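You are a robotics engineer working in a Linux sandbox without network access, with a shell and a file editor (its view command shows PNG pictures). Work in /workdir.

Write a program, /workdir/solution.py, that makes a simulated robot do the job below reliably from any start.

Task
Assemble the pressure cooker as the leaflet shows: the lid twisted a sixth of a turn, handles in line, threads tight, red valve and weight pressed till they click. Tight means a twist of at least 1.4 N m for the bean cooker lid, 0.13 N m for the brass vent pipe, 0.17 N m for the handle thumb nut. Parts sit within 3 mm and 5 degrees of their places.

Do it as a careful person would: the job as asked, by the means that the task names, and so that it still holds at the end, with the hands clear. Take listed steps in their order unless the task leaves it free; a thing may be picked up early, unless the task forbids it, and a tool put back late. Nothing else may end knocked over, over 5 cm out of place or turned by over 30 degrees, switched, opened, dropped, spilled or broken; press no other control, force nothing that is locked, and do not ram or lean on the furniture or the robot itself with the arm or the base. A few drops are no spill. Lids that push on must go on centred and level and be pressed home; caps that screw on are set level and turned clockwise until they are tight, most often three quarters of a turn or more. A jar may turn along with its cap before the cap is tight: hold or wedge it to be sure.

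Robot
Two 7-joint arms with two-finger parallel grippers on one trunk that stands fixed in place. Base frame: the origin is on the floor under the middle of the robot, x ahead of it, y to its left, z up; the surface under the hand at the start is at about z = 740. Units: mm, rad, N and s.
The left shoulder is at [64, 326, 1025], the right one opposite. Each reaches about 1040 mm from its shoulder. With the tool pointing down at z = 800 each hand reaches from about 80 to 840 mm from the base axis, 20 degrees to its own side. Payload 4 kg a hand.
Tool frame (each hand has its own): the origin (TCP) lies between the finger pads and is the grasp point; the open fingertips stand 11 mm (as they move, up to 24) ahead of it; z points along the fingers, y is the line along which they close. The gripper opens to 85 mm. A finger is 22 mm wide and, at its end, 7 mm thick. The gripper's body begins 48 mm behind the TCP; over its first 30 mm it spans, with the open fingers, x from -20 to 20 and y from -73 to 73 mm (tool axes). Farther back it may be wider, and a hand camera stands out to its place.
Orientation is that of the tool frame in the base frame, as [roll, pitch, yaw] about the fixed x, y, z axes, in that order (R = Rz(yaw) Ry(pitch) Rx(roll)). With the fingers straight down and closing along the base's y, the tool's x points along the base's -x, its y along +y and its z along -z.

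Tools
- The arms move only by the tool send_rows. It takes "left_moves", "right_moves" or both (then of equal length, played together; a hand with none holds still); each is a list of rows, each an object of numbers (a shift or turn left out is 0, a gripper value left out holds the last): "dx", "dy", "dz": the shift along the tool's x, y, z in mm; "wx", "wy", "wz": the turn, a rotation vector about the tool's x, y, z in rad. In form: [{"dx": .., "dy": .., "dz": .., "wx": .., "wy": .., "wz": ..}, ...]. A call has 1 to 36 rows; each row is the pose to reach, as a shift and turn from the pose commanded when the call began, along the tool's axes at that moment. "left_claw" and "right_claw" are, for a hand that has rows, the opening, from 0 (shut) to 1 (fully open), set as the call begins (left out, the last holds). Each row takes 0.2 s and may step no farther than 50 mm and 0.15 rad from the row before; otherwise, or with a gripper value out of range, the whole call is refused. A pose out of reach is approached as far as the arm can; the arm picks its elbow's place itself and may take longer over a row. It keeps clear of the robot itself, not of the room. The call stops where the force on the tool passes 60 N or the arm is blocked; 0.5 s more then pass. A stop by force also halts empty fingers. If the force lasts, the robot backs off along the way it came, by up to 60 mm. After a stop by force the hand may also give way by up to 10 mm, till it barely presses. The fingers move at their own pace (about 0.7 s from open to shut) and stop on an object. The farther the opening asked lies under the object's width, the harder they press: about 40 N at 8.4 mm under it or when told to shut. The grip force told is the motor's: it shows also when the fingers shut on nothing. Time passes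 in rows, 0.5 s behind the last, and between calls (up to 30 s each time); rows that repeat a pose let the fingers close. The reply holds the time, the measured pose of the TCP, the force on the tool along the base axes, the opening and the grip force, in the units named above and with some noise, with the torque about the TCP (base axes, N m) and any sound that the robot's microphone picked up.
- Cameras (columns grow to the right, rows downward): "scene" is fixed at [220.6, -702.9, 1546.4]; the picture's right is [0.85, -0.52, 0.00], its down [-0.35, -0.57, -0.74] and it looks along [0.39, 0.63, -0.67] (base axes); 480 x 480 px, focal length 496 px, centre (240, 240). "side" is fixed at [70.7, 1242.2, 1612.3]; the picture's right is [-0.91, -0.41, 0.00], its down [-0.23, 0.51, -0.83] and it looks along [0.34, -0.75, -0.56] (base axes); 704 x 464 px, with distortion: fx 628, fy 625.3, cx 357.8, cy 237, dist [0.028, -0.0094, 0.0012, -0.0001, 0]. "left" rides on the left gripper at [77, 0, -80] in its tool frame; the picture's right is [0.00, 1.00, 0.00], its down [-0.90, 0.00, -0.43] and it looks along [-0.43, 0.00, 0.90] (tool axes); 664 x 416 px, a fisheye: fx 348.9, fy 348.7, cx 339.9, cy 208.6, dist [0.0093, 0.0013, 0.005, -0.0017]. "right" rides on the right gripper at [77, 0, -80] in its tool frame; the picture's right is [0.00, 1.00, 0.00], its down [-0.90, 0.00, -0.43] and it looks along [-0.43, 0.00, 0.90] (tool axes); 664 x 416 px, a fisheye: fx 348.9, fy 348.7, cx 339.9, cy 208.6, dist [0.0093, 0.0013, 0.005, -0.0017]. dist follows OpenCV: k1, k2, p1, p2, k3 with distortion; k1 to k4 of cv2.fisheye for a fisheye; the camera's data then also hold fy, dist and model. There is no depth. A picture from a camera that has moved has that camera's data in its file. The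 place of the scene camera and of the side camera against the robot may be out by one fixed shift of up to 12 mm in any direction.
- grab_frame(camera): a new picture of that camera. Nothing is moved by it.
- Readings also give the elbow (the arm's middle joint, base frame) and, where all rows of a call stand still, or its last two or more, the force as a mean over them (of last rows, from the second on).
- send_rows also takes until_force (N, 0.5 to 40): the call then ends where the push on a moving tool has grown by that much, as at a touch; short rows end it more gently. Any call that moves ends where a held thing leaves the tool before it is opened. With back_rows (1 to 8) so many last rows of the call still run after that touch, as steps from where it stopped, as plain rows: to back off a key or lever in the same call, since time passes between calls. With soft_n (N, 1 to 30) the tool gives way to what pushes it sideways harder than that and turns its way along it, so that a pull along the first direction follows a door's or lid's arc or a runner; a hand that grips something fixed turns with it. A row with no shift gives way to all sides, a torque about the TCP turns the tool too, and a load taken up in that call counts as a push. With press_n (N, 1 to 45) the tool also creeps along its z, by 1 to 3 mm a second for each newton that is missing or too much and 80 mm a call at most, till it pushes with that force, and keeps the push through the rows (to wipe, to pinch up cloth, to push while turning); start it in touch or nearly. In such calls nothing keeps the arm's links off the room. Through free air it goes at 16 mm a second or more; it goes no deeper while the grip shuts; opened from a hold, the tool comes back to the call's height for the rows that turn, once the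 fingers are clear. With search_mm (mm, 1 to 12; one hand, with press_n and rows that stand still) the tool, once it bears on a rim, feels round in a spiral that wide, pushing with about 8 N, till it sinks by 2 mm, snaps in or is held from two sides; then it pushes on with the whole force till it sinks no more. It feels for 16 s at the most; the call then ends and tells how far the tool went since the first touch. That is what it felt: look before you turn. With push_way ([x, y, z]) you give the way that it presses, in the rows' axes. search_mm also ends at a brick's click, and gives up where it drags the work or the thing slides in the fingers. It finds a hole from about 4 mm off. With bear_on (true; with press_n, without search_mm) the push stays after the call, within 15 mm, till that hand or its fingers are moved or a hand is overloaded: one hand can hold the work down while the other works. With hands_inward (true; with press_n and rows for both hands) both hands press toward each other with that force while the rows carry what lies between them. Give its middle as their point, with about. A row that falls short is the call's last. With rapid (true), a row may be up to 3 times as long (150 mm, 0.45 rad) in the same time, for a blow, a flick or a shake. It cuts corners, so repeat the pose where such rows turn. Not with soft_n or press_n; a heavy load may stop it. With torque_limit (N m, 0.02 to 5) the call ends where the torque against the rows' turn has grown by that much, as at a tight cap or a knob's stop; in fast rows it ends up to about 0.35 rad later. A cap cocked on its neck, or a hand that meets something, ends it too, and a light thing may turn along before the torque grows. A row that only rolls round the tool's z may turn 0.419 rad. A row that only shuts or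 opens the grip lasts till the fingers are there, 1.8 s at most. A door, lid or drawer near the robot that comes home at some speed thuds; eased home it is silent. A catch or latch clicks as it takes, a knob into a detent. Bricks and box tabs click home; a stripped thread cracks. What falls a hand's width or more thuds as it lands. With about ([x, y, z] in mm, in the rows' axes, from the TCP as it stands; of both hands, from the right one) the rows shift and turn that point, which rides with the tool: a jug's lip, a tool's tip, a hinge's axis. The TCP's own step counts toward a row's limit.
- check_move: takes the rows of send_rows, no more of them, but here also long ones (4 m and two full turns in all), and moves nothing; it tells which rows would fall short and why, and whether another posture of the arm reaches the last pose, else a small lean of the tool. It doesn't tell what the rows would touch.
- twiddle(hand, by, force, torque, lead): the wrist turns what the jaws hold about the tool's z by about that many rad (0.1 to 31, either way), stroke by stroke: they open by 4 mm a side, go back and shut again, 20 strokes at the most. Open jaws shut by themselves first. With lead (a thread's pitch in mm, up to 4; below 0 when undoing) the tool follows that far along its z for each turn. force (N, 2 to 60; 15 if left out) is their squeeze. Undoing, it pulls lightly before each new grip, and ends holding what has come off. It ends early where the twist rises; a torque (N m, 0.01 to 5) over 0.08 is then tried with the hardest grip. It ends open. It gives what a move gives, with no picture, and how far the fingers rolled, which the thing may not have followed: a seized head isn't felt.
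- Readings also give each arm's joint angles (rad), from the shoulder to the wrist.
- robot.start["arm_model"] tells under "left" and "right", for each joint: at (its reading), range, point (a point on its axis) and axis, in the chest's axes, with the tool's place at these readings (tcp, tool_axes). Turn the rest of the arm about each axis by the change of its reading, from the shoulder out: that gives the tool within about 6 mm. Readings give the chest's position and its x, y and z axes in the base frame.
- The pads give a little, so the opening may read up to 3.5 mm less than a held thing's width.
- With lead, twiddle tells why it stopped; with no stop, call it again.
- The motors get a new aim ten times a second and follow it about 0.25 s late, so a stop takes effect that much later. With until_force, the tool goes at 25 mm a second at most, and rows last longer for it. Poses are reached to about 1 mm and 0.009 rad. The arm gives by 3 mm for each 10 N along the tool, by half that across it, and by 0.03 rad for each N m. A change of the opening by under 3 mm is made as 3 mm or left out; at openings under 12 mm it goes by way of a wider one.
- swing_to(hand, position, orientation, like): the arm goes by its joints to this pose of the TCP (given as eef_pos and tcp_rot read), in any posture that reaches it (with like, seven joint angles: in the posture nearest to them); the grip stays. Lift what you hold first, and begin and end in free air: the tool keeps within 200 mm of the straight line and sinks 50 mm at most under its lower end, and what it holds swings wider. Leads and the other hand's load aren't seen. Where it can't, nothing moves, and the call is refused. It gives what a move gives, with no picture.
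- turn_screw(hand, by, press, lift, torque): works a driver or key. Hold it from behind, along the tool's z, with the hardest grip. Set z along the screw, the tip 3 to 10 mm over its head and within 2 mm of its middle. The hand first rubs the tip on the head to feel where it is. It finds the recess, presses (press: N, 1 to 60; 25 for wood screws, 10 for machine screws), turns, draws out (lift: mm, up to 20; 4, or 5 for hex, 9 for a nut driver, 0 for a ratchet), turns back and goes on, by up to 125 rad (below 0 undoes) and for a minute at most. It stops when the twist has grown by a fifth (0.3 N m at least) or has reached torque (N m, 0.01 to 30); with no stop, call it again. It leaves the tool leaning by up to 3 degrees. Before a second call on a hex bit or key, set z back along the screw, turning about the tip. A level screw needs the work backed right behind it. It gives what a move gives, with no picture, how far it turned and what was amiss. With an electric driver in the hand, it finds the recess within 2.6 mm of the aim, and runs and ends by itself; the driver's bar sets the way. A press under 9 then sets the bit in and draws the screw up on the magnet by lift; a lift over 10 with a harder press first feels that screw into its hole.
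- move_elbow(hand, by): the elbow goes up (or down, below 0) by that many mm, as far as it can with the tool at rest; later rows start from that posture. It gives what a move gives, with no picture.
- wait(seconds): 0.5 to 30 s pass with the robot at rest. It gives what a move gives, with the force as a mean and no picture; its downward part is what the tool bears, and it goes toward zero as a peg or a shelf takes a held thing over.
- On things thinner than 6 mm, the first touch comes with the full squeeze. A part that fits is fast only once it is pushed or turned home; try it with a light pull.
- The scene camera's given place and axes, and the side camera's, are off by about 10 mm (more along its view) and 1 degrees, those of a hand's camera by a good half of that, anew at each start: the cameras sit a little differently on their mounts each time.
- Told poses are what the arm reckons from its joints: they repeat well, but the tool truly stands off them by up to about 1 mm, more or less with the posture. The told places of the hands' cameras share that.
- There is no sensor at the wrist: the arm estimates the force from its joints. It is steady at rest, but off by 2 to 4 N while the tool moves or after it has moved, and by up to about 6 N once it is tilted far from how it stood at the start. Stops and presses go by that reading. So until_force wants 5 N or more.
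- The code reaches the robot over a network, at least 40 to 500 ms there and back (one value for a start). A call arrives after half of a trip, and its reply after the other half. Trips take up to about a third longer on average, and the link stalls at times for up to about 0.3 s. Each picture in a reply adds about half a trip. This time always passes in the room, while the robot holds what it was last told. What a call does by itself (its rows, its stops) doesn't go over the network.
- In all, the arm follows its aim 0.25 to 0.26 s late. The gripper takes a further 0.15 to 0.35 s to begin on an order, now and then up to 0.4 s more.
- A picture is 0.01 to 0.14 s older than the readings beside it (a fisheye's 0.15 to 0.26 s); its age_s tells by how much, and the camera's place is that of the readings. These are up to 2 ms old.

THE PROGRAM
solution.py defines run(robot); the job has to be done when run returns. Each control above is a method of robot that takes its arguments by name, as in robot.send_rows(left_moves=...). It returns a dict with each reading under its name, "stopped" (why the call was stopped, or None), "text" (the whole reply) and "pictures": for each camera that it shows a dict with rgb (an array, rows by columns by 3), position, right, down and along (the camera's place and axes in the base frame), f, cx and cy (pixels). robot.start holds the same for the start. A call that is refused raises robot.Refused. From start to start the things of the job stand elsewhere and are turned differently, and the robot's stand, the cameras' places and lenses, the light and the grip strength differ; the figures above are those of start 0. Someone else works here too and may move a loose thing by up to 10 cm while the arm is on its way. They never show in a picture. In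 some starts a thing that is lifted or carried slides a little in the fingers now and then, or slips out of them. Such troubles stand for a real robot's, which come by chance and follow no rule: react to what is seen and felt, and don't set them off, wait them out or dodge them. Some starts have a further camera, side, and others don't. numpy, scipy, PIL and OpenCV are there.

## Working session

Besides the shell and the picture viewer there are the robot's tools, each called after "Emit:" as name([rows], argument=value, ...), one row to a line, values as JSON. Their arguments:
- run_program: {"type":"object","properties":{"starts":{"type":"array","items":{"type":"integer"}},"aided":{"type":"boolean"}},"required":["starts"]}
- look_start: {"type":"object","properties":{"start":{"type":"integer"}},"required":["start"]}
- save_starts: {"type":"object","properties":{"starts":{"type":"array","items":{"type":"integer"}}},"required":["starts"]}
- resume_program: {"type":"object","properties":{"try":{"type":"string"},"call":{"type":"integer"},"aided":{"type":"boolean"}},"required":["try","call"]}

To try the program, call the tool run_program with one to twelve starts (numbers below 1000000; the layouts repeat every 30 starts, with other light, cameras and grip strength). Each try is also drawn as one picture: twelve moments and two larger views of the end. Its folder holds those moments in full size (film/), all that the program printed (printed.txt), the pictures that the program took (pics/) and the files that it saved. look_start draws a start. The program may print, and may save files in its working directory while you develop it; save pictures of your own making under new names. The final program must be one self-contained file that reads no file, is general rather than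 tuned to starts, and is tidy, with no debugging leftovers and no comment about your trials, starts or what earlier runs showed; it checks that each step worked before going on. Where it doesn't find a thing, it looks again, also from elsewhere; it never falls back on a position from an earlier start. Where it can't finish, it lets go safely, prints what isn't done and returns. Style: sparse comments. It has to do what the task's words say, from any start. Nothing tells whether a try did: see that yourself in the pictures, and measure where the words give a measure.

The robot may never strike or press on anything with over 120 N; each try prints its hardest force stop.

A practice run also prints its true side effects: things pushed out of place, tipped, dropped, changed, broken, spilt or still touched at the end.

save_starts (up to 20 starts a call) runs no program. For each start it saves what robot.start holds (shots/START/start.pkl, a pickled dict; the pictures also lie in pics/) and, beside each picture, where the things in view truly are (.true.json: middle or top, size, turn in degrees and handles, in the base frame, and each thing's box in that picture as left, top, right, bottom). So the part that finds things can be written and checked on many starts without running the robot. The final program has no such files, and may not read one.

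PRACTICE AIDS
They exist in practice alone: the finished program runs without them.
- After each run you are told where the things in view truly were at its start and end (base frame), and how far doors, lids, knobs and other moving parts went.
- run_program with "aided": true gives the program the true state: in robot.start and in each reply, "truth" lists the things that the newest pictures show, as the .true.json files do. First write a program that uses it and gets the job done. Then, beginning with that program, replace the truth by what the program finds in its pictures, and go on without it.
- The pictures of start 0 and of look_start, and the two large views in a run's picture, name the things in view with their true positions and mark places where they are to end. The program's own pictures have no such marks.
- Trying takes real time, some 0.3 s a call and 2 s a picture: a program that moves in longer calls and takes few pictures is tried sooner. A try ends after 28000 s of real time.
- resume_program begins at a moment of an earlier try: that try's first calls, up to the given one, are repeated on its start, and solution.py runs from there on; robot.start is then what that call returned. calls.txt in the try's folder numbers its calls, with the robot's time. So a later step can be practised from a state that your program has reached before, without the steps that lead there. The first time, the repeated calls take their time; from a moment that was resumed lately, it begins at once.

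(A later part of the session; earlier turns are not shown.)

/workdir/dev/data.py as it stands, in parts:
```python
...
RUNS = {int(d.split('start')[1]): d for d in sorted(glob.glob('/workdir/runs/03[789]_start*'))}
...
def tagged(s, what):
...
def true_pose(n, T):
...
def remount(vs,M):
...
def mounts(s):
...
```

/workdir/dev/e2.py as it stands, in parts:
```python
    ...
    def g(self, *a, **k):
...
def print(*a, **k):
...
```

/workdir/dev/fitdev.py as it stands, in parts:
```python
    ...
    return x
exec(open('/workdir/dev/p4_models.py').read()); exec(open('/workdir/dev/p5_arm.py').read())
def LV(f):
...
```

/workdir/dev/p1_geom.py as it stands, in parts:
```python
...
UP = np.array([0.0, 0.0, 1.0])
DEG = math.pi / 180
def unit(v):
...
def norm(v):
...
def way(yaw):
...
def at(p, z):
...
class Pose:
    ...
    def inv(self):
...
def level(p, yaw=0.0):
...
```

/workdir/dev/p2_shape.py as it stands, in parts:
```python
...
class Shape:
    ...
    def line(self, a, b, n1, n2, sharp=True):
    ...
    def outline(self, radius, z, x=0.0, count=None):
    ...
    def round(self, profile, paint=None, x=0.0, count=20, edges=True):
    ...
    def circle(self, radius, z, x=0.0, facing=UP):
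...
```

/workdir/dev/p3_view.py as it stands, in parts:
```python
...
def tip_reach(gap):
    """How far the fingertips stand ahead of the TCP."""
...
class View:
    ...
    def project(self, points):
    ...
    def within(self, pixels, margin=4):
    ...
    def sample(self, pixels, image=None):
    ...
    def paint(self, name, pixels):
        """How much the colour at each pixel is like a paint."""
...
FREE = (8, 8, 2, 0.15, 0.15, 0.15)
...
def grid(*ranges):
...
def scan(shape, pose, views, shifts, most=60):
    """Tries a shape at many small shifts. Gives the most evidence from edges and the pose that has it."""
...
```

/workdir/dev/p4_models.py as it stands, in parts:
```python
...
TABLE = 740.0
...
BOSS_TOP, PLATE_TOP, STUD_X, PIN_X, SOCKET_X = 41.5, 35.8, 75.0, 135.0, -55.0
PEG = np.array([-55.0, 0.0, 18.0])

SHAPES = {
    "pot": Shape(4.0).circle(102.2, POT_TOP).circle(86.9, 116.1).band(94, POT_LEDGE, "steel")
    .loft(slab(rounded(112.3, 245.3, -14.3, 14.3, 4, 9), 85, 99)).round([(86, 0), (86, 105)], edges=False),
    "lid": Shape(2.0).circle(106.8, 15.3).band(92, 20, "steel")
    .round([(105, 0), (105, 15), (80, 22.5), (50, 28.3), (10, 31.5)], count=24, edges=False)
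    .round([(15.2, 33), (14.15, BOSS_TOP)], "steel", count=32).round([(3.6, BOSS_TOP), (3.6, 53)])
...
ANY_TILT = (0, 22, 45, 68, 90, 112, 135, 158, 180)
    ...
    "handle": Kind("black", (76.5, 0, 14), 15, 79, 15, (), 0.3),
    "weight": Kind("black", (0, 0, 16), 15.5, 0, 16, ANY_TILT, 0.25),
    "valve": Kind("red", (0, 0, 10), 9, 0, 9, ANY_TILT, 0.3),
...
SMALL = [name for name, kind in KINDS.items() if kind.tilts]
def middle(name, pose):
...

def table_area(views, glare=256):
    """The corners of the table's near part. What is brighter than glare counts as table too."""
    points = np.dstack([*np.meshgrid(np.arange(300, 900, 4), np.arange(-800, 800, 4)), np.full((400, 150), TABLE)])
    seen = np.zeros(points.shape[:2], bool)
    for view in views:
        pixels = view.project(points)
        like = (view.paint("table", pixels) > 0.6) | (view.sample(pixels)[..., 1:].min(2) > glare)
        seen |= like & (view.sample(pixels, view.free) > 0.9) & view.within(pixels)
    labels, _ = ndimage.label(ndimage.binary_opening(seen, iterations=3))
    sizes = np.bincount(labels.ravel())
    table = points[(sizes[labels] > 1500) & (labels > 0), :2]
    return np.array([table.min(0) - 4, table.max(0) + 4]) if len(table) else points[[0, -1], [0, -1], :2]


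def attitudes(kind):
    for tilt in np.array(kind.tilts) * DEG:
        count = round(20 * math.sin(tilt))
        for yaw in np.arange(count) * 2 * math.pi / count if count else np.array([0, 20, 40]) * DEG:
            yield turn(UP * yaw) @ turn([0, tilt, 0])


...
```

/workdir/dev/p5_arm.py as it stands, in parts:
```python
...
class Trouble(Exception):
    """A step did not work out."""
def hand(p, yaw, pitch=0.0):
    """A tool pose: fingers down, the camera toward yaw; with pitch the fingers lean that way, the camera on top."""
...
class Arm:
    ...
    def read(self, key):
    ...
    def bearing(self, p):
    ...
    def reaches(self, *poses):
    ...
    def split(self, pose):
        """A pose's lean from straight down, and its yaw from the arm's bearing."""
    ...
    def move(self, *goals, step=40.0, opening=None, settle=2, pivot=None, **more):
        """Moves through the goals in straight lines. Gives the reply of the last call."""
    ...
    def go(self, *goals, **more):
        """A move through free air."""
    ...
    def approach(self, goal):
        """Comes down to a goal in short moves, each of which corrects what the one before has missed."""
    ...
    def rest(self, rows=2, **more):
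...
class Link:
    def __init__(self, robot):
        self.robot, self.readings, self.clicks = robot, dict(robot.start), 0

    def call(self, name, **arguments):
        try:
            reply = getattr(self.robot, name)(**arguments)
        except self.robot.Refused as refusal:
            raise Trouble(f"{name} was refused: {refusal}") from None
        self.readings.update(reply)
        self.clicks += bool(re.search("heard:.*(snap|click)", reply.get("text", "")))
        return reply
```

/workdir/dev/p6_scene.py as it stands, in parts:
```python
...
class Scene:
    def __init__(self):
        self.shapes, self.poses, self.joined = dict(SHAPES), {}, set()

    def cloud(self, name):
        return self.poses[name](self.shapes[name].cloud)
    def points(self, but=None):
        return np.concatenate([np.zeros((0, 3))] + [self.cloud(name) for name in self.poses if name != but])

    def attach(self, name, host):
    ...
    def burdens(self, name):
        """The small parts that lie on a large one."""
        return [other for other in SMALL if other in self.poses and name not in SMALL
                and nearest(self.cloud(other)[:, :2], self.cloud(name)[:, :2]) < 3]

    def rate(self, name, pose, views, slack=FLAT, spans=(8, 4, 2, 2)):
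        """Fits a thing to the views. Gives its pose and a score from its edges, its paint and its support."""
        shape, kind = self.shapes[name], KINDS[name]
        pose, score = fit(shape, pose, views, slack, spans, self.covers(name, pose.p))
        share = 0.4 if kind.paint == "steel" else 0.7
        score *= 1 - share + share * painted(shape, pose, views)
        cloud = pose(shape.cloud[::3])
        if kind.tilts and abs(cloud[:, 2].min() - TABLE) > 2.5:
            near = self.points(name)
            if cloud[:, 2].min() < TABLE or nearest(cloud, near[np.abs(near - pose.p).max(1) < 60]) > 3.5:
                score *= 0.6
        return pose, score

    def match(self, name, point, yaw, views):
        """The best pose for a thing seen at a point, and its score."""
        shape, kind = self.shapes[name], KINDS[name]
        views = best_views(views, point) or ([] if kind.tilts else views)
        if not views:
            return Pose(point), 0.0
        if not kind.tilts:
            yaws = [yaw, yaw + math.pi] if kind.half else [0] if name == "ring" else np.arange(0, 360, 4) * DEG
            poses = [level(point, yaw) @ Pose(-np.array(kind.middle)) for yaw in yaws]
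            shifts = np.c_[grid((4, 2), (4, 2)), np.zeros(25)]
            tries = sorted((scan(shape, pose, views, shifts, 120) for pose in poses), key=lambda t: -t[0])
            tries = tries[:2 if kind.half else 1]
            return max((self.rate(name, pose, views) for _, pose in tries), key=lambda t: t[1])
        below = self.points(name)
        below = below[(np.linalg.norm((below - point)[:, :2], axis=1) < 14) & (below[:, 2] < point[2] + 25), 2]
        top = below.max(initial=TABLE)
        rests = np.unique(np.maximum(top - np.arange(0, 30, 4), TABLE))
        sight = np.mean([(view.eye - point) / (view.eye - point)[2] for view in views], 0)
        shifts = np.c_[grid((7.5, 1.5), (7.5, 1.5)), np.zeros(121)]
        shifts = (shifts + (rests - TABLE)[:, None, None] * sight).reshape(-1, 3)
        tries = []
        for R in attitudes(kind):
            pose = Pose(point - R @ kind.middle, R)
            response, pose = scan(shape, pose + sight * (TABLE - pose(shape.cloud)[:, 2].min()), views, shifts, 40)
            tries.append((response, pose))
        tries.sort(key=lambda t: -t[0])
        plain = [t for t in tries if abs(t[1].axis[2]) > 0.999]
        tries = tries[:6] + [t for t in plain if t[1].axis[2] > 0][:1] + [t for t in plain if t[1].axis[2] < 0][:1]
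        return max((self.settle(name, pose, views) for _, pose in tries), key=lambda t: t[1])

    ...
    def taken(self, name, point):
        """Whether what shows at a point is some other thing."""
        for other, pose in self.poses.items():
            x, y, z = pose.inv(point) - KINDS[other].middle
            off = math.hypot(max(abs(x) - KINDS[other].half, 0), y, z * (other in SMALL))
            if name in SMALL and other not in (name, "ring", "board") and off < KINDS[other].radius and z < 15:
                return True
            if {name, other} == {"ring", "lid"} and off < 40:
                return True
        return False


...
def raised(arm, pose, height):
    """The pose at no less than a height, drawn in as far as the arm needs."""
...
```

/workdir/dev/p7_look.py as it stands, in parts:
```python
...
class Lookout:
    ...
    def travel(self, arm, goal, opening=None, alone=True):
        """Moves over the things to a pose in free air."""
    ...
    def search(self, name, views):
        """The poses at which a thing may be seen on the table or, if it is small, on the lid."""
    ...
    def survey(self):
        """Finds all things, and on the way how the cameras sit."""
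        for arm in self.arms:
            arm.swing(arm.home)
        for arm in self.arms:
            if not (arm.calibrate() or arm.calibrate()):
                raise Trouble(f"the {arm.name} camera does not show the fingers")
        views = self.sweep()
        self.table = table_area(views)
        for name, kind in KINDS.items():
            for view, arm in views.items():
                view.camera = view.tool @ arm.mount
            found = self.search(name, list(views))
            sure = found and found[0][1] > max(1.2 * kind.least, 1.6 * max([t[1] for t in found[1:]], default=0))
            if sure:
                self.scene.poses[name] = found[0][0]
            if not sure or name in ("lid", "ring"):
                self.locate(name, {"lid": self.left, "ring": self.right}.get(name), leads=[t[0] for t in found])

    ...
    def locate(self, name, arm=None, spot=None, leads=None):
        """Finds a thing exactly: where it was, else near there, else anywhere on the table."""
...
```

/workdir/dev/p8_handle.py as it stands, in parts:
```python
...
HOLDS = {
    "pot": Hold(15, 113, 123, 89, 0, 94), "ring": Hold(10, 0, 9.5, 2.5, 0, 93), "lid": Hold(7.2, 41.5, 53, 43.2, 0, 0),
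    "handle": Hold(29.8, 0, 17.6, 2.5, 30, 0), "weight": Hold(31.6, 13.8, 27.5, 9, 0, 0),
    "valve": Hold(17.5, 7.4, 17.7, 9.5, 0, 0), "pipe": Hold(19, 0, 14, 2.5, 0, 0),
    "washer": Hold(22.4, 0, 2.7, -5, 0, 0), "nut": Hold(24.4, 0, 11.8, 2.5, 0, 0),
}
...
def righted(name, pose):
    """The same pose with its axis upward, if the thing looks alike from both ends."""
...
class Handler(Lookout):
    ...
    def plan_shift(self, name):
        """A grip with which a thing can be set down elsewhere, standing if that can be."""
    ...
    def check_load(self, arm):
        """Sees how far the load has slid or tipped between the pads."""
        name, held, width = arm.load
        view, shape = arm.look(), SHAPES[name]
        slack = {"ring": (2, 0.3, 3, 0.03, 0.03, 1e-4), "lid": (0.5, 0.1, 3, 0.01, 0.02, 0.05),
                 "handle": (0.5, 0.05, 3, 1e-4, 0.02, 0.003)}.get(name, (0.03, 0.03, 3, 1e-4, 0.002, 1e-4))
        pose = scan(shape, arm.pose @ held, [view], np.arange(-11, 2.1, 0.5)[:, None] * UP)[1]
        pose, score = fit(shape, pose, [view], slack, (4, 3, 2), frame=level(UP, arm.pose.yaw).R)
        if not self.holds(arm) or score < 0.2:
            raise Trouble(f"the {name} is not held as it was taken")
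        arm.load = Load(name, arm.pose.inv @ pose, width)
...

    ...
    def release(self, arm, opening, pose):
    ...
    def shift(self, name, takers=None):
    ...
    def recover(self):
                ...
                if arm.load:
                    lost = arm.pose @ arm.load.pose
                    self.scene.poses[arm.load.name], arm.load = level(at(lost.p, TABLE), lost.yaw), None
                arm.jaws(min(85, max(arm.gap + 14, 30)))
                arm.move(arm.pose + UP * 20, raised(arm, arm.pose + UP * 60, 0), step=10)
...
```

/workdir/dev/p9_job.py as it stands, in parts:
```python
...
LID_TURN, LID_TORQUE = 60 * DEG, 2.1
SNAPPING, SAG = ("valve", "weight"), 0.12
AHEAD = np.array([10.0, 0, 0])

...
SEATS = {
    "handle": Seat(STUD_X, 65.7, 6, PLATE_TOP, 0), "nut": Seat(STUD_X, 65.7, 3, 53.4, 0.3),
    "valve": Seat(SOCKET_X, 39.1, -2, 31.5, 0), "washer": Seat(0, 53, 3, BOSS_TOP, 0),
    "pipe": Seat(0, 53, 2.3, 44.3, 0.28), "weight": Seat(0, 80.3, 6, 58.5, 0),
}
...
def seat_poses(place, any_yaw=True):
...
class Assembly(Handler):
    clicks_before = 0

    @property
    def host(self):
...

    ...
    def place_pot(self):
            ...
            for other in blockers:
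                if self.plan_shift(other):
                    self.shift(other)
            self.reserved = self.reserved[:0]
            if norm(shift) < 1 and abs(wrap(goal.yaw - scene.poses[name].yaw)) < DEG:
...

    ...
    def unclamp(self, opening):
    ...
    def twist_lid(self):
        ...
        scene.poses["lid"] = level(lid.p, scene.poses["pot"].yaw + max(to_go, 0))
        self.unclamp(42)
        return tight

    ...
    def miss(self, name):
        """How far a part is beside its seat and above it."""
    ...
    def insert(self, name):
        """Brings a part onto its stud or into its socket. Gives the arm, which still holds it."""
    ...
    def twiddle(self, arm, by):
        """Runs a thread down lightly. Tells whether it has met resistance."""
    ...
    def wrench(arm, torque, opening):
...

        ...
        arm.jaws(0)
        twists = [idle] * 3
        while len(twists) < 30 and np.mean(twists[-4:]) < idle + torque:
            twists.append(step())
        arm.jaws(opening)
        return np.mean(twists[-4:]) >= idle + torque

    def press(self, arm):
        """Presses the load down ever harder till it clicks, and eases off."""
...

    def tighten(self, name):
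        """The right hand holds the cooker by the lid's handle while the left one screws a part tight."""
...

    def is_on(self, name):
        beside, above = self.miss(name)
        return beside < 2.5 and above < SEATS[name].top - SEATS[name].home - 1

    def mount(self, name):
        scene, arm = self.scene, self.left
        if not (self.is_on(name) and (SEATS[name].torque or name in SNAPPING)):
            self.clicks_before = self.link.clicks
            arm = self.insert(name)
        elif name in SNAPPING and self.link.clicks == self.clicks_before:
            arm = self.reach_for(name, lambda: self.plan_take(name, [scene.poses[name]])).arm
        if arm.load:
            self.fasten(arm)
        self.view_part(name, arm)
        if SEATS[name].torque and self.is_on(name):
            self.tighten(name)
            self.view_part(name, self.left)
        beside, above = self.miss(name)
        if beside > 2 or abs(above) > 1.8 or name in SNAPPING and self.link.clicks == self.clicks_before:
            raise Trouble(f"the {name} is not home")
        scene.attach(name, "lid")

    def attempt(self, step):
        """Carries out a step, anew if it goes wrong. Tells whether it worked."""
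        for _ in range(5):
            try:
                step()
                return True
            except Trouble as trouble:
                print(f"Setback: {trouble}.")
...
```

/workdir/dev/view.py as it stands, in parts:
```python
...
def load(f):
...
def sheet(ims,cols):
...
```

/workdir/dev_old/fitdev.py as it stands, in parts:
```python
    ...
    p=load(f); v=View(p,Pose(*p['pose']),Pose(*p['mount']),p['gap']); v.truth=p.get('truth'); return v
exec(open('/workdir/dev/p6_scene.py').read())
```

```bash
cd /workdir; for f in runs/046_start*/log.txt runs/042_start4/log.txt; do python3 - $f <<'E'
import sys,re
L=open(sys.argv[1]).read().split('\n'); n=None
for i,l in enumerate(L):
    if l.startswith('== mount'): n=l.split()[2]
    if l.startswith('== press'):
        out=[]
        for m in L[i-2:i+7]:
            if m.startswith('  #') and ('press_n' in m or 'until' in m):
                p=re.search(r'p\[[^]]*,([^],]*)\] F\[[^]]*,([^],]*)\].* g(\S+)',m); pn=re.search(r"press_n': (\d+)",m)
                out.append(f"{pn[1] if pn else 'u'}:z{p[1]}/F{p[2]}"+('*' if 'heard' in m else '')); g=p[3]
        print(sys.argv[1][5:-8],n,g,' '.join(out))
E
done
```

```text
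046_start0 valve 17.2/39.4 u:z929.2/F1.5 12:z928.9/F11.6 20:z927.4/F20.9 30:z922.6/F29.6* 2:z922.6/F1.9
046_start1 valve 17.3/35.9 u:z929.5/F0.3 12:z928.1/F11.7 20:z923.8/F19.3* 2:z923.9/F2.8
046_start1 weight 30.8/35.9 u:z949.2/F6.1 12:z949.1/F11.1 20:z946.8/F17.9* 2:z946.8/F0.8
046_start10 valve 18.0/29.9 u:z927.6/F2.1 12:z926.8/F12.6 20:z921.6/F16.8* 2:z921.7/F2.6
046_start10 weight 30.4/30.7 u:z948.9/F8.1 12:z948.9/F11.2 20:z948.5/F18.5 30:z938.6/F28.5* 2:z938.6/F1.4
046_start11 valve 17.2/36.2 u:z929.1/F0.3 12:z928.4/F11.8 20:z926.8/F19.6 30:z921.7/F29.5* 2:z921.8/F1.2
046_start12 valve 18.0/41.5 u:z928.0/F0.1 12:z927.3/F12.4 20:z925.5/F20.6 30:z921.3/F30.4* 2:z921.4/F3.0
046_start12 weight 30.7/39.0 u:z944.7/F7.4 12:z944.7/F11.5 20:z944.5/F19.3 30:z925.9/F17.4 38:z919.7/F37.3 45:z919.6/F45.1 2:z919.9/F2.2
046_start12 weight 31.2/41.8 u:z948.2/F5.5 12:z948.1/F12.2 20:z948.0/F19.7 30:z946.9/F28.9* 2:z946.9/F2.7
046_start13 valve 17.6/39.9 u:z928.1/F1.1 12:z927.6/F11.1 20:z925.7/F19.2 30:z919.3/F28.4* 2:z919.4/F2.2
046_start13 valve 17.6/39.6 u:z927.6/F2.0 12:z926.9/F12.0 20:z925.5/F20.7 30:z920.4/F28.4* 2:z920.0/F1.6
046_start5 valve 17.7/31.7 u:z928.3/F1.2 12:z927.1/F11.6 20:z922.0/F15.3* 2:z922.0/F2.4
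046_start6 valve 17.6/29.7 u:z927.8/F-0.4 12:z927.2/F12.0 20:z925.5/F19.5 30:z919.0/F26.5* 2:z919.1/F1.3
046_start8 valve 18.0/38.7 u:z927.3/F-0.5 12:z926.5/F12.2 20:z922.1/F21.1* 2:z922.2/F2.8
046_start9 valve 17.5/34.8 u:z926.6/F0.5 12:z925.6/F11.9 20:z920.9/F20.5* 2:z920.9/F2.0
042_start4 valve 17.7/44.0 u:z929.5/F-0.6 12:z928.1/F11.9 20:z925.6/F18.4 30:z920.5/F26.5 38:z920.4/F37.7 45:z920.6/F1.8 2:z920.6/F1.6
042_start4 valve 17.7/43.7 u:z929.2/F0.4 12:z928.2/F11.7 20:z926.2/F20.4 30:z920.4/F28.4* 2:z920.5/F2.9
042_start4 weight 31.5/43.8 u:z947.9/F-0.9 12:z947.5/F10.6 20:z944.2/F16.7* 2:z944.2/F1.0
```

```bash
cd /workdir; export OMP_NUM_THREADS=1; cat > dev/t_home.py <<'E'
exec(open('/workdir/dev/data.py').read())
def vec(s): return np.array([float(x) for x in s.split()])
def one(d):
    L=open(d+'/log.txt').read().split('\n'); looks=[]; out=[]
    for i,l in enumerate(L):
        if ' look ' in l: looks.append(int(l.split()[0][1:]))
        if l.startswith('   examine lid: [') and L[i+1].startswith('   miss'):
            n=L[i+1].split()[1]; m=re.search(r'\[([^]]*)\] yaw (\S+)',l); lid=level(vec(m[1]),float(m[2])*DEG)
            vs=[LV(f'{d}/v{k:04d}.pkl') for k in looks[-3:]]; S=Scene(); S.poses['lid']=lid; T=vs[-1].truth
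            for o,st in SEATS.items():
                if o==n: break
                S.poses[o]=lid@level([st.x,0,st.home]); S.attach(o,'lid')
            st=SEATS[n]; tl=true_pose('lid',T); tz=tl.inv(true_pose(n,T).p)-[st.x,0,st.home]
            yield d[-7:],n,S,vs,lid,tz,T[n]['tilt']
if __name__=='__main__':
  for d in sorted(glob.glob('/workdir/runs/046_start*')):
    for tag,n,S,vs,lid,tz,tt in one(d):
        st=SEATS[n]; g=lid@level([st.x,0,st.home])
        if n=='handle':
            P,sc=S.rate(n,g,vs,FREE,(4,3,2)); q=g.inv@P; print(tag,n,'true',tz.round(),tt,'free %.2f'%sc,q.p.round(1),'%.1f %.1f'%(q.tilt/DEG,q.yaw/DEG)); continue
        yaws=(0,20,40) if n=='pipe' else (0,)
        tries=[scan(SHAPES[n],g@level([0,0,0],y*DEG),vs,np.arange(0,st.top-st.home,.5)[:,None]*UP) for y in yaws]
        g2=max(tries,key=lambda t:t[0])[1]
        P,sc=S.rate(n,g2,vs,(1,1,2,1e-4,1e-4,.3),(3,2)); M,ms=S.match(n,middle(n,g),0,vs)
        print(tag,n,'true',tz.round(),tt,'plumb %.2f'%sc,(g.inv@P).p.round(1),'match %.2f'%ms,(g.inv@righted(n,M)).p.round(1),'%.0f'%(righted(n,M).tilt/DEG),flush=True)
E
python3 dev/t_home.py | sort -k2,2 -s | sed 's/  */ /g'
```

```text
_start0 handle true [0. 2. 0.] 0 free 0.52 [ 0.3 0.9 -0.2] 0.5 -0.1
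_start1 handle true [0. 0. 0.] 0 free 0.34 [ 0.5 0.2 -0.4] 1.1 -0.1
start10 handle true [-1. -1. 0.] 0 free 0.42 [ 0.1 -0.1 -0.2] 0.4 0.2
start11 handle true [-0. 1. 0.] 0 free 0.55 [-0.1 0.3 -0.5] 0.4 -0.4
start12 handle true [ 1. -1. 0.] 0 free 0.48 [ 0.6 -0.1 -0.8] 0.4 -0.0
start13 handle true [-0. -1. 0.] 0 free 0.46 [-0.4 0.6 -0.5] 0.1 -0.2
_start5 handle true [-1. -1. 0.] 0 free 0.49 [-0.2 -0.1 -0.3] 0.3 0.2
_start6 handle true [0. 1. 0.] 0 free 0.52 [-0.1 0.5 -0.4] 0.1 0.1
_start8 handle true [-2. 0. 0.] 0 free 0.44 [-0.4 0.2 -0.5] 0.6 -0.3
_start9 handle true [0. 0. 0.] 0 free 0.42 [-0.1 -0. -0.5] 0.4 -0.3
_start0 nut true [ 1. -0. 6.] 0 plumb 0.40 [ 0.2 -0.1 4.1] match 0.07 [-6.1 8.3 7.9] 8
_start0 nut true [-0. -0. 1.] 0 plumb 0.45 [0.2 0.6 0.1] match 0.26 [ 0.1 0.6 11.5] 0
_start1 nut true [-0. 0. 6.] 0 plumb 0.40 [0.2 0.1 4.3] match 0.10 [-6.6 7.5 0.5] 0
_start1 nut true [-0. 1. 1.] 0 plumb 0.36 [ 0.3 0.1 -0. ] match 0.21 [ 0.1 0.1 10.9] 0
start10 nut true [1. 1. 6.] 0 plumb 0.36 [0.4 0.2 4.3] match 0.09 [-2. -0.3 22.4] 72
start10 nut true [0. 0. 1.] 0 plumb 0.44 [ 0.4 -0.2 -0.1] match 0.17 [-2.6 -1.7 -7. ] 33
start11 nut true [1. 1. 6.] 0 plumb 0.36 [ 0.4 -0.4 4.2] match 0.15 [1.1 4.1 9.9] 56
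start11 nut true [-1. 0. 1.] 0 plumb 0.42 [ 0.4 -0.4 -0.1] match 0.14 [-0.4 -5.3 5.1] 66
start12 nut true [0. 0. 6.] 0 plumb 0.39 [ 0.1 -0. 4.2] match 0.12 [ 4.6 11.1 2.7] 89
start12 nut true [ 0. -1. 1.] 0 plumb 0.34 [ 0.2 0.1 -0.4] match 0.08 [ 2.3 9. -7.3] 29
start13 nut true [-1. 0. 6.] 0 plumb 0.36 [0.2 0.3 4.4] match 0.12 [-0.3 8.8 17.4] 88
start13 nut true [ 0. -0. 1.] 0 plumb 0.46 [ 0.4 -0. -0.2] match 0.10 [ 0.9 -3.3 -3.1] 88
_start5 nut true [0. 0. 6.] 180 plumb 0.35 [0.2 0.2 4.5] match 0.08 [-8.4 6.7 10.9] 13
_start5 nut true [-1. 0. 1.] 180 plumb 0.34 [ 0.5 0.4 -0.3] match 0.37 [ 0.5 0.4 -0.3] 0
_start6 nut true [ 0. -0. 6.] 0 plumb 0.41 [ 0.2 -0. 4.1] match 0.12 [-6. -1.2 2.5] 53
_start6 nut true [-1. -1. 1.] 0 plumb 0.40 [ 0.2 -0. -0.3] match 0.13 [ 4. 5.2 -14.1] 6
_start6 nut true [-1. -0. 1.] 0 plumb 0.40 [ 0.3 0. -0.1] match 0.11 [ 5.2 7.8 12.6] 0
_start8 nut true [-1. 0. 6.] 0 plumb 0.40 [0.4 0.1 4.1] match 0.11 [6.1 9.6 2.1] 87
_start8 nut true [-1. 0. 1.] 0 plumb 0.50 [ 0.2 -0.2 -0.5] match 0.13 [6.2 7.7 1.8] 80
_start9 nut true [0. 1. 6.] 0 plumb 0.36 [0.1 0. 4.3] match 0.13 [ 3.4 -0.3 -5.8] 69
_start9 nut true [-0. 0. 1.] 0 plumb 0.38 [ 0.3 0.1 -0. ] match 0.11 [-9.1 -7.5 2. ] 89
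_start1 pipe true [-0. 1. 4.] 0 plumb 0.40 [0.1 0. 2.4] match 0.10 [5.3 2.9 2.9] 0
_start1 pipe true [-0. -0. 1.] 0 plumb 0.35 [-0. 0.1 -0.9] match 0.12 [ -7. 3.2 -19.3] 0
start10 pipe true [0. 0. 4.] 0 plumb 0.36 [ 0.1 -0. 2.5] match 0.06 [-8.7 -3.4 10.9] 6
start10 pipe true [0. 0. 1.] 0 plumb 0.37 [ 0.1 0.2 -0.5] match 0.12 [-0.5 3.3 -0.5] 0
start12 pipe true [-0. 0. 4.] 0 plumb 0.45 [-0.2 0.2 2.4] match 0.09 [6.3 3.8 6.1] 0
start12 pipe true [-0. 0. 1.] 0 plumb 0.41 [-0.2 0.3 -0.6] match 0.06 [ 5.8 -4.4 3.6] 0
_start5 pipe true [-0. 0. 4.] 0 plumb 0.40 [-0.3 0.2 2.7] match 0.08 [5.7 4.6 5.8] 0
_start5 pipe true [-0. 0. 1.] 0 plumb 0.37 [-0.3 0.2 -0.4] match 0.06 [2.6 4.9 1.1] 85
_start6 pipe true [-0. -0. 4.] 0 plumb 0.43 [-0. 0.2 2.4] match 0.17 [ 0. 0. -11.8] 0
_start6 pipe true [-0. -0. 1.] 0 plumb 0.45 [ 0. 0.1 -0.7] match 0.08 [ 6. -3.8 8.6] 0
_start0 valve true [-0. -1. 0.] 0 plumb 0.60 [-0.2 -0.2 -0.2] match 0.12 [ 6.4 3.6 -11.5] 0
_start1 valve true [-0. 0. 0.] 0 plumb 0.52 [-0.2 -0. -0.1] match 0.17 [-2.1 -0.4 -7.9] 89
start10 valve true [ 0. -1. 0.] 0 plumb 0.43 [-0.2 0.1 0.1] match 0.11 [ 3. -5.3 -9.8] 0
start11 valve true [-1. 0. 0.] 0 plumb 0.51 [-0.1 0.3 -0.1] match 0.18 [-13.1 2.7 21.3] 116
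start12 valve true [-0. -0. 0.] 0 plumb 0.60 [-0.3 0.1 -0.2] match 0.25 [-0.9 -1.4 -3.1] 0
start13 valve true [-0. 0. 0.] 0 plumb 0.44 [-0.1 0.1 -0.1] match 0.04 [ 3.3 -16.6 9.6] 51
start13 valve true [0. 0. 0.] 0 plumb 0.56 [-0.2 0.2 0. ] match 0.15 [-2.9 -7.2 -9.4] 9
_start5 valve true [-0. -0. 0.] 0 plumb 0.56 [-0.3 -0.3 0.2] match 0.23 [-0. -0.2 24.5] 180
_start6 valve true [-0. -1. 0.] 0 plumb 0.63 [-0.3 0.2 -0.2] match 0.38 [-3.3 6.4 2.1] 27
_start8 valve true [-1. 0. 0.] 0 plumb 0.57 [-0.2 0.2 -0.1] match 0.24 [ 8.4 -3.3 -2.8] 27
_start9 valve true [-0. 1. 0.] 0 plumb 0.59 [-0.3 0.2 -0.3] match 0.10 [ 1.3 -5.5 16.4] 180
_start1 washer true [-0. 1. 1.] 0 plumb 0.51 [ 0.2 0.8 -0.3] match 0.05 [-5.7 6.4 1.8] 89
start10 washer true [0. 0. 1.] 0 plumb 0.56 [ 0.7 0.3 -0.3] match 0.10 [-4. 1.9 5.4] 8
start11 washer true [-1. -0. 1.] 0 plumb 0.46 [-0. -0.3 -0.4] match 0.06 [7.3 4.2 2.4] 86
start12 washer true [-0. -1. 1.] 0 plumb 0.52 [-0.5 -0.2 -0.6] match 0.09 [ 3.2 2.1 -6.5] 85
start13 washer true [-0. 1. 1.] 0 plumb 0.43 [-0.1 0.6 -0.3] match 0.10 [ 7. -6.2 -7.2] 84
_start5 washer true [-1. -1. 1.] 0 plumb 0.48 [-0.3 -0. -0.4] match 0.07 [-4.2 -5.5 1. ] 83
_start6 washer true [-0. 0. 1.] 0 plumb 0.56 [ 0. 0.6 -0.4] match 0.05 [-5.7 -4.7 16.7] 70
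_start8 washer true [-1. 1. 1.] 0 plumb 0.48 [-0.4 0.2 -0.8] match 0.06 [-4.5 -5.2 3.6] 85
_start9 washer true [0. 1. 1.] 0 plumb 0.43 [-0. 0.6 -0.5] match 0.03 [-7.4 -0.3 11.1] 85
_start1 weight true [-0. -0. 0.] 0 plumb 0.51 [-0. 0. -0.1] match 0.06 [-5.2 9. 48.5] 180
start10 weight true [0. 0. 0.] 0 plumb 0.46 [0.1 0. 0. ] match 0.05 [-4.8 9.7 48.9] 180
start12 weight true [0. 1. 0.] 0 plumb 0.57 [-0.2 0.2 -0.1] match 0.08 [-5.5 -3.7 14.1] 27
```

```bash
cd /workdir; export OMP_NUM_THREADS=1; cat > /tmp/t3.py <<'E'
exec(open('/workdir/dev/data.py').read())
def vec(s): return np.array([float(x) for x in s.split()])
R=collections.defaultdict(list)
for d in sorted(glob.glob('/workdir/runs/046_start*')):
    L=open(d+'/log.txt').read().split('\n'); looks=[]; n=None
    for i,l in enumerate(L):
        if ' look ' in l: looks.append(int(l.split()[0][1:]))
        if l.startswith('== insert'): n=l.split()[2]
        if l.startswith('   examine lid: [') and n:
            m=re.search(r'\[([^]]*)\] yaw (\S+)',l); lid=level(vec(m[1]),float(m[2])*DEG)
            vs=[LV(f'{d}/v{k:04d}.pkl') for k in looks[-3:]]; S=Scene(); S.poses['lid']=lid
            for o,st in SEATS.items():
                if o==n: break
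                S.poses[o]=lid@level([st.x,0,st.home]); S.attach(o,'lid')
            st=SEATS[n]; g=lid@level([st.x,0,st.home])
            tries=[scan(SHAPES[n],g@level([0,0,0],y*DEG),vs,np.arange(0,st.top-st.home,.5)[:,None]*UP) for y in ((0,20,40) if n=='pipe' else (0,))]
            P,sc=S.rate(n,max(tries,key=lambda t:t[0])[1],vs,(1,1,2,1e-4,1e-4,.3),(3,2)); R[n].append(round(float(sc),2)); n=None
print(dict(R))
E
python3 /tmp/t3.py
cat > /tmp/t4.py <<'E'
exec(open('/workdir/dev/data.py').read())
def table_chart(views, glare=256):
    points = np.dstack([*np.meshgrid(np.arange(300, 1100, 4), np.arange(-800, 800, 4)), np.full((400, 200), TABLE)])
    seen = np.zeros(points.shape[:2], bool)
    for view in views:
        pixels = view.project(points)
        like = (view.paint("table", pixels) > 0.6) | (view.sample(pixels)[..., 1:].min(2) > glare)
        seen |= like & (view.sample(pixels, view.free) > 0.9) & view.within(pixels)
    return seen
ims=[]
for s in (64,65,66,67,75,76,78,84,86,89):
    vs=remount(tagged(s,'survey'),mounts(s)); c=table_chart(vs); im=np.dstack([c*200]*3).astype(np.uint8); L=vs[-1].truth['leaflet']
    P=level(at(L['centre'],TABLE),(L['yaw']+90)*DEG); q=P([[-96.5,-210,0],[-96.5,210,0]]); u=((q[:,:2]-[300,-800])/4).astype(int)
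    cv2.line(im,tuple(map(int,u[0])),tuple(map(int,u[1])),(0,0,255),1); ims.append(im)
cv2.imwrite('/tmp/a.png',sheet(ims,5))
E
python3 /tmp/t4.py; grep -n "def mounts" -A6 dev/*.py | head -12
```

```text
{'handle': [0.03, 0.03, 0.04, 0.02, 0.03, 0.03, 0.03, 0.03, 0.03, 0.04], 'nut': [0.1, 0.09, 0.06, 0.09, 0.11, 0.09, 0.08, 0.09, 0.11, 0.09], 'valve': [0.05, 0.04, 0.04, 0.05, 0.03, 0.05, 0.09, 0.05, 0.03, 0.05, 0.05, 0.05], 'washer': [0.03, 0.04, 0.04, 0.03, 0.03, 0.03, 0.03, 0.04, 0.04, 0.04], 'pipe': [0.09, 0.09, 0.11, 0.08, 0.04], 'weight': [0.04, 0.03, 0.03, 0.05]}
dev/data.py:41:def mounts(s):
dev/data.py-42-    f=f'/tmp/mt{s}.pkl'
dev/data.py-43-    if not os.path.exists(f):
dev/data.py-44-        M=recal(s); M={h:M[h] for h in ('left','right')}
dev/data.py-45-        for n in ('lid','ring'):
dev/data.py-46-            vs=remount(tagged(s,n),M); p=true_pose(n,vs[-1].truth); p.p[2]=740
dev/data.py-47-            p,_=fit(SHAPES[n],p,vs,FLAT,(8,4,2,2)); fit(SHAPES[n],p,vs,FLAT,(6,4,2,2),lean=0.005)
```

View /tmp/a.png

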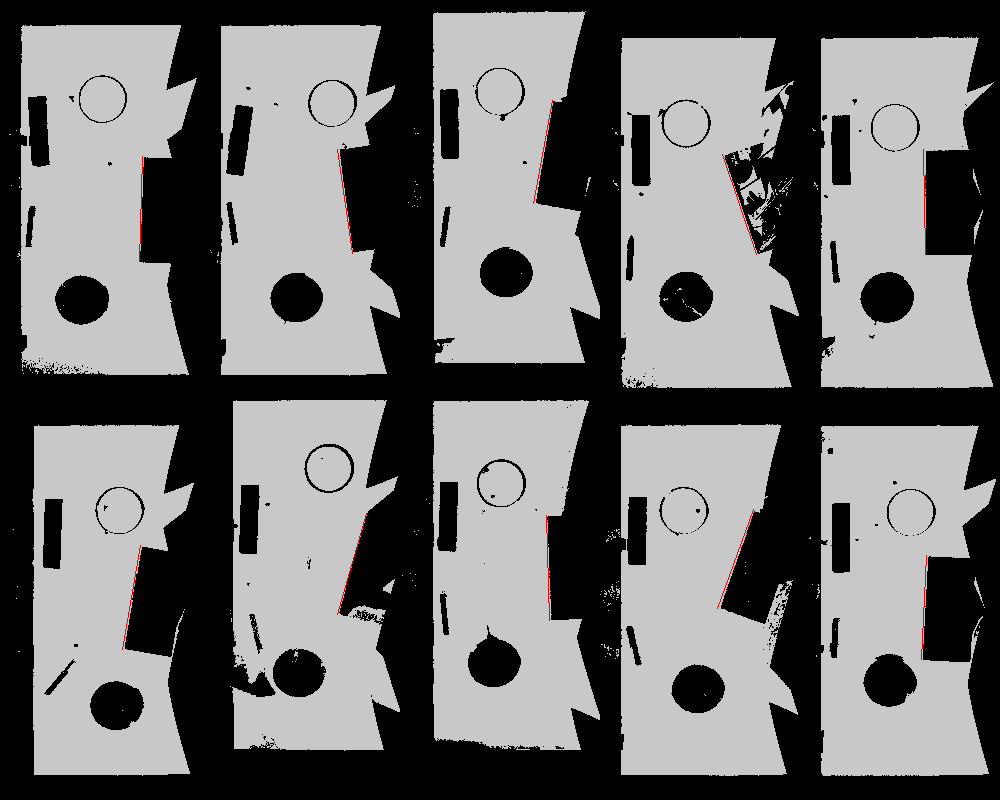

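```bash
cd /workdir/dev; export OMP_NUM_THREADS=1; mkdir -p old046; cp p[1-9]_*.py old046/; python3 - <<'E'
import re
def sub(f,a,b):
    s=open(f).read(); assert s.count(a)==1,(f,a,s.count(a)); open(f,'w').write(s.replace(a,b))
s=open('p4_models.py').read()
i=s.index('def table_area'); j=s.index('def attitudes')
s=s[:i]+'''def table_chart(views, glare=256):
    """Points on the table's plane, how many views show each, and how many as table. Glare counts as table too."""
    points = np.dstack([*np.meshgrid(np.arange(300, 1100, 4), np.arange(-800, 800, 4)), np.full((400, 200), TABLE)])
    shown, plain = np.zeros((2, *points.shape[:2]))
    for view in views:
        pixels = view.project(points)
        seen = (view.sample(pixels, view.free) > 0.9) & view.within(pixels)
        shown += seen
        plain += seen & ((view.paint("table", pixels) > 0.6) | (view.sample(pixels)[..., 1:].min(2) > glare))
    return points, shown, plain


def table_area(views, glare=256):
    """The corners of the table's near part."""
    points, _, plain = table_chart(views, glare)
    labels, _ = ndimage.label(ndimage.binary_opening((plain > 0) & (points[..., 0] < 900), iterations=3))
    sizes = np.bincount(labels.ravel())
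    table = points[(sizes[labels] > 1500) & (labels > 0), :2]
    return np.array([table.min(0) - 4, table.max(0) + 4]) if len(table) else points[[0, -1], [0, -1], :2]


def leaflet_foot(views):
    """The pose of the leaflet, from where its foot cuts off the view of the table."""
    points, shown, plain = table_chart(views)
    share, span, found = (plain + 0.05) / (shown + 0.1), np.arange(-260, 261, 4), []
    for yaw in np.arange(-40, 41, 2) * DEG:
        z = (span + 1j * span[:, None]) * np.exp(-1j * yaw)
        sheet = (np.abs(z.real - 20) < 20) & (np.abs(z.imag) < 210)
        border = (np.abs(z.real - 10) < 30) & (np.abs(z.imag) < 250) & ~sheet
        response = cv2.filter2D(share, -1, border / border.sum() - sheet / sheet.sum()) * (points[..., 0] > 700)
        found.append((response.max(), level(points.reshape(-1, 3)[response.argmax()], yaw)))
    return max(found, key=lambda t: t[0])[1]


'''+s[j:]
open('p4_models.py','w').write(s)
sub('p4_models.py','''PEG = np.array([-55.0, 0.0, 18.0])
''','''PEG = np.array([-55.0, 0.0, 18.0])
LEAFLET = (grid((148, 4), (210, 5)) + [148, 0]) @ [[0.45, 0, 0.893], [0, 1, 0]]
''')
E
cat > /tmp/t4.py <<'E'
exec(open('/workdir/dev/data.py').read())
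for s in RUNS:
    vs=remount(tagged(s,'survey'),mounts(s)); L=vs[-1].truth.get('leaflet'); t=time.time(); F=leaflet_foot(vs)
    if L:
        P=level(at(L['centre'],TABLE),(L['yaw']+90)*DEG)@level([-96.5,0,0]); q=P.inv@F; print(s,q.p[:2].round(),round(q.yaw/DEG),end=' | ')
    else: print(s,'?',F.p[:2],round(F.yaw/DEG),end=' | ')
    if s==66:
        v=vs[3]; im=np.clip(v.rgb,0,255).astype(np.uint8)[...,::-1].copy()
        for u in v.project(F(LEAFLET[::7])): cv2.circle(im,tuple(map(int,u)),1,(255,0,255),-1)
        ims=[im]
v=LV('/workdir/runs/046_start5/v0115.pkl'); im=np.clip(v.rgb,0,255).astype(np.uint8)[...,::-1].copy(); F=level([976,-9,740],-8*DEG)@level([-96.5,0,0])
for u in v.project(F(LEAFLET[::3])): cv2.circle(im,tuple(map(int,u)),1,(255,0,255),-1)
cv2.imwrite('/tmp/a.png',sheet(ims+[im],2)); print(time.time()-t)
E
python3 /tmp/t4.py
```

```text
62 ? [912. -40.] 0 | 63 ? [960. -60.] -12 | 64 [1. 3.] 0 | 65 [ 1. -8.] 0 | 66 [ 3. -5.] 0 | 67 [1. 2.] 1 | 68 [ 2. -7.] 0 | 69 ? [980.  96.] -6 | 70 [2. 4.] -1 | 71 [-1. -5.] -1 | 72 [ 2. -5.] 1 | 73 [3. 3.] -1 | 74 ? [968. 112.] 8 | 75 [-2.  2.] 1 | 76 [ 2. -2.] 0 | 77 [4. 6.] 1 | 78 [  0. -16.] 0 | 79 ? [916. -28.] -18 | 80 [-0.  2.] 1 | 81 [3. 3.] 0 | 82 [-0.  0.] 0 | 83 [ 2. -3.] 0 | 84 [ 1. -2.] 0 | 85 [ 1. -0.] -1 | 86 [4. 2.] 0 | 87 [ 2. -3.] 1 | 88 [ 2. -1.] 0 | 89 [ 3. -2.] 1 | 90 [0. 2.] 0 | 91 [ 1. -4.] 0 | 0.6324021816253662
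```

View /tmp/a.png

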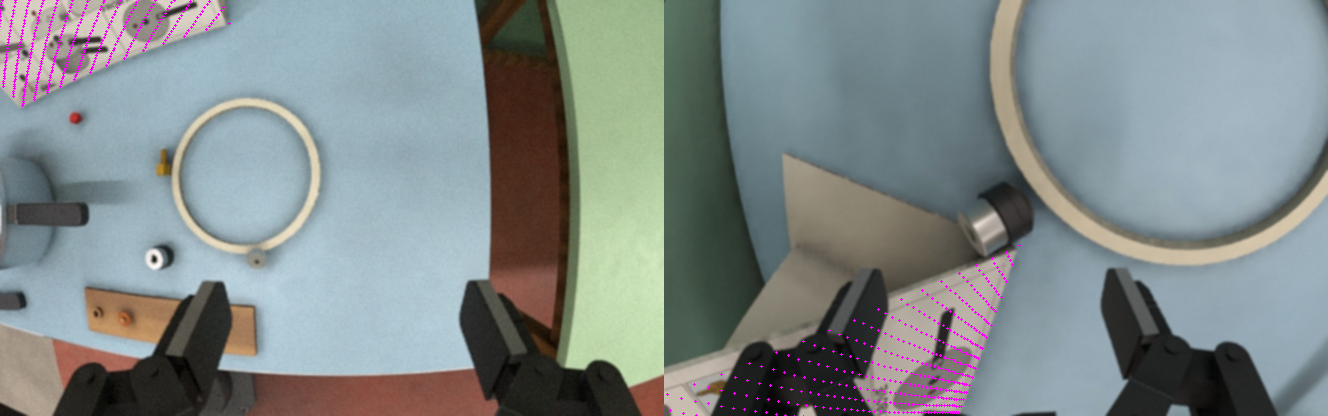

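```bash
cd /workdir/dev; export OMP_NUM_THREADS=1; cat > sub.py <<'E'
def sub(f,a,b):
    s=open(f).read(); assert s.count(a)==1,(f,a,s.count(a)); open(f,'w').write(s.replace(a,b))
def between(f,a,b,new):
    s=open(f).read(); i=s.index(a); j=s.index(b,i); open(f,'w').write(s[:i]+new+s[j:])
E
python3 - <<'E'
from sub import *
sub('p4_models.py','''(grid((148, 4), (210, 5)) + [148, 0])''','''(grid((144, 4), (205, 5)) + [152, 0])''')
sub('p4_models.py','''15.5, 0, 16, ANY_TILT, 0.25)''','''15.5, 0, 16, ANY_TILT, 0.2)''')
f='p6_scene.py'
sub(f,'''dict(SHAPES), {}, set()
''','''dict(SHAPES), {}, set()
        self.leaflet = level([2000, 0, TABLE])
''')
sub(f,'''[np.zeros((0, 3))] + [self.cloud(name)''','''[self.leaflet(LEAFLET)] + [self.cloud(name)''')
between(f,'''        return [other for other in SMALL if other in self.poses and name not in SMALL''','''    def rate''','''        outline = cKDTree(self.cloud(name)[:, :2])
        return [other for other in SMALL if other in self.poses and name not in SMALL
                and np.mean(outline.query(self.cloud(other)[:, :2])[0] < 3) > 0.2]

    def ground(self, name, point):
        """The height of what lies under a point."""
        below = self.points(name)
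        return below[(np.linalg.norm((below - point)[:, :2], axis=1) < 14) & (below[:, 2] < point[2]), 2].max(initial=TABLE)

''')
between(f,'''        below = self.points(name)
        below = below[(''','''        sight = np.mean''','''        rests = np.unique(np.maximum(self.ground(name, point + UP * 25) - np.arange(0, 30, 4), TABLE))
''')
sub(f,"(rests - TABLE)[:, None, None]","(rests - rests[0])[:, None, None]")
sub(f,"sight * (TABLE - pose(shape.cloud)","sight * (rests[0] - pose(shape.cloud)")
sub(f,'''            if {name, other} == {"ring", "lid"} and off < 40:
                return True
        return False''','''            if {name, other} == {"ring", "lid"} and off < 40:
                return True
        x, y, _ = self.leaflet.inv(point)
        return x > 15 and abs(y) < 200''')
f='p7_look.py'
sub(f,'''        self.table = table_area(views)
''','''        self.table, self.scene.leaflet = table_area(views), leaflet_foot(views)
''')
f='p5_arm.py'
sub(f,"self.robot, self.readings, self.clicks = robot, dict(robot.start), 0","self.robot, self.readings, self.clicked = robot, dict(robot.start), False")
sub(f,"self.clicks += bool(","self.clicked |= bool(")
f='p8_handle.py'
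sub(f,"np.arange(-11, 2.1, 0.5)[:, None] * UP","np.arange(-11, 8, 0.5)[:, None] * UP")
sub(f,'''            self.shift(other)
''','''            if self.plan_shift(other):
                self.shift(other)
''')
sub(f,'''                    lost = arm.pose @ arm.load.pose
                    self.scene.poses[arm.load.name], arm.load = level(at(lost.p, TABLE), lost.yaw), None
''','''                    name, lost, arm.load = arm.load.name, arm.pose @ arm.load.pose, None
                    ground = self.scene.ground(name, lost.p) if name in SMALL else TABLE
                    self.scene.poses[name] = level(at(lost.p, ground), lost.yaw)
''')
f='p9_job.py'
sub(f,'''    clicks_before = 0

''','')
sub(f,"3, 53.4, 0.3)","3, 53.4, 0.26)"); sub(f,"2.3, 44.3, 0.28)","2.3, 44.3, 0.24)")
sub(f,'''        twists = [idle] * 3
        while len(twists) < 30 and np.mean(twists[-4:]) < idle + torque:''','''        twists = [idle] * 2
        while len(twists) < 30 and np.mean(twists[-3:]) < idle + torque:''')
sub(f,"return np.mean(twists[-4:]) >= idle","return np.mean(twists[-3:]) >= idle")
sub(f,"self.unclamp(42)","self.unclamp(58)")
between(f,'''    def press(self, arm):''','''    def tighten''','''    def press(self, arm, forces):
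        """Presses down ever harder till there is a click, and eases off."""
        push = (unit(-UP - SAG * way(arm.bearing(arm.aim.p))) @ arm.aim.R).tolist()
        for force in forces:
            if not self.link.clicked:
                arm.rest(6, press_n=force, push_way=push)
        arm.rest(6, press_n=2, push_way=push)

    def fasten(self, arm):
        """Starts the load's thread or presses it in, if it needs that, and lets go."""
        name = arm.load.name
        seat, home = SEATS[name], self.scene.poses["lid"] @ level([SEATS[name].x, 0, SEATS[name].home])
        if seat.torque:
            self.twiddle(arm, 10)
        elif name in SNAPPING:
            self.link.clicked = False
            self.press(arm, SNAPPING[name])
        self.release(arm, HOLDS[name].width + 16, home + UP * 3 * bool(seat.torque))

    def push_home(self, name, arm):
        """Presses on a part's top with shut fingers."""
        top = self.scene.poses[name]([0, 0, SHAPES[name].cloud[:, 2].max() + tip_reach(0)])
        tool = hand(top, arm.bearing(top))
        self.travel(arm, raised(arm, tool + UP * 35, 0), 0)
        arm.approach(tool + UP * 5)
        arm.move(tool - UP * 3, step=1.5, until_force=6, settle=0)
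        self.press(arm, (12, 20, 30, 38, 45))
        arm.go(raised(arm, arm.aim + UP * 40, 0), step=12)

    def view_part(self, name, arm):
        """Finds a part that should be on its seat."""
        scene, seat = self.scene, SEATS[name]
        home = self.locate("lid", arm, [seat.x, 0, seat.top + 25]) @ level([seat.x, 0, seat.home])
        lifts = np.arange(0, seat.top - seat.home, 0.5)[:, None] * UP
        tries = [scan(SHAPES[name], pose, self.views, lifts) for pose in seat_poses(home, name == "pipe")[:4]]
        slack = FREE if name == "handle" else (1, 1, 2, 1e-4, 1e-4, 0.3)
        pose, score = scene.rate(name, max(tries, key=lambda t: t[0])[1], self.views, slack, (4, 3, 2))
        if score > 0.2:
            scene.poses[name] = pose
        else:
            self.locate(name)

''')
between(f,'''    def is_on(self, name):''','''    def attempt''','''    def is_on(self, name):
        beside, above = self.miss(name)
        return beside < 2.5 and above < SEATS[name].top - SEATS[name].home + 0.5

    def is_home(self, name):
        beside, above = self.miss(name)
        return beside < 2 and abs(above) < 1.8

    def mount(self, name):
        seat, arm = SEATS[name], self.left
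        if max(np.abs(self.miss(name))) < 40:
            self.view_part(name, arm)
        if not (self.is_on(name) if seat.torque or name in SNAPPING else self.is_home(name)):
            arm = self.insert(name)
            self.fasten(arm)
            self.view_part(name, arm)
        if self.is_on(name) and seat.torque:
            self.tighten(name)
            self.view_part(name, self.left)
        if self.is_on(name) and name in SNAPPING and not (self.link.clicked and self.is_home(name)):
            self.link.clicked = False
            self.push_home(name, arm)
            self.view_part(name, arm)
        if not self.is_home(name):
            raise Trouble(f"the {name} is not home")
        self.scene.attach(name, "lid")
        self.link.clicked = False

''')
sub(f,'''SNAPPING, SAG = ("valve", "weight"), 0.12
''','''SNAPPING = {"valve": (12, 20, 30), "weight": (12, 20)}  # the forces that a grip passes on without sliding far
SAG = 0.12  # the arm gives sideways under a push, so the push leans the other way
''')
E
cat > /tmp/t5.py <<'E'
exec(open('/workdir/dev/data.py').read())
class Fake: start=pickle.load(open(sorted(glob.glob('/workdir/shots/*/start.pkl'))[0],'rb'))
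J=Assembly(Fake); a=J.right
for pitch in (-40,-35,-30,-20,0,30,45,50,55,60):
    o=[]
    for yaw in (0,45,90,135,180):
        r=[d for d in range(300,900,10) if a.reaches(hand([64+d,-326,765],yaw*DEG,pitch*DEG),hand([64+d,-326,815],yaw*DEG,pitch*DEG))]
        o.append(f"{yaw}:{r[0]}-{r[-1]}" if r else f"{yaw}:-")
    print(pitch,' '.join(o))
E
python3 /tmp/t5.py; S=1 /workdir/dev/L 046 6 870 900 | cut -c1-170
```

```text
-40 0:300-500 45:300-560 90:300-690 135:370-840 180:-
-35 0:300-530 45:300-580 90:300-690 135:360-830 180:-
-30 0:300-560 45:300-600 90:300-700 135:360-820 180:-
-20 0:300-610 45:300-630 90:300-710 135:330-780 180:-
0 0:330-710 45:330-710 90:330-710 135:330-710 180:-
30 0:740-870 45:440-820 90:350-700 135:460-600 180:-
45 0:- 45:560-860 90:420-680 135:480-540 180:-
50 0:- 45:590-860 90:440-680 135:480-510 180:-
55 0:- 45:620-870 90:450-670 135:470-480 180:-
60 0:- 45:650-880 90:470-660 135:- 180:-
   wrench False -9 -12 -11 0 -7 | -5 5 8 3 -5 -14 -8 -5 -13 6 1 24 20 22 20 37 24 18 21 22 19 19 29 17 8 7 9
```

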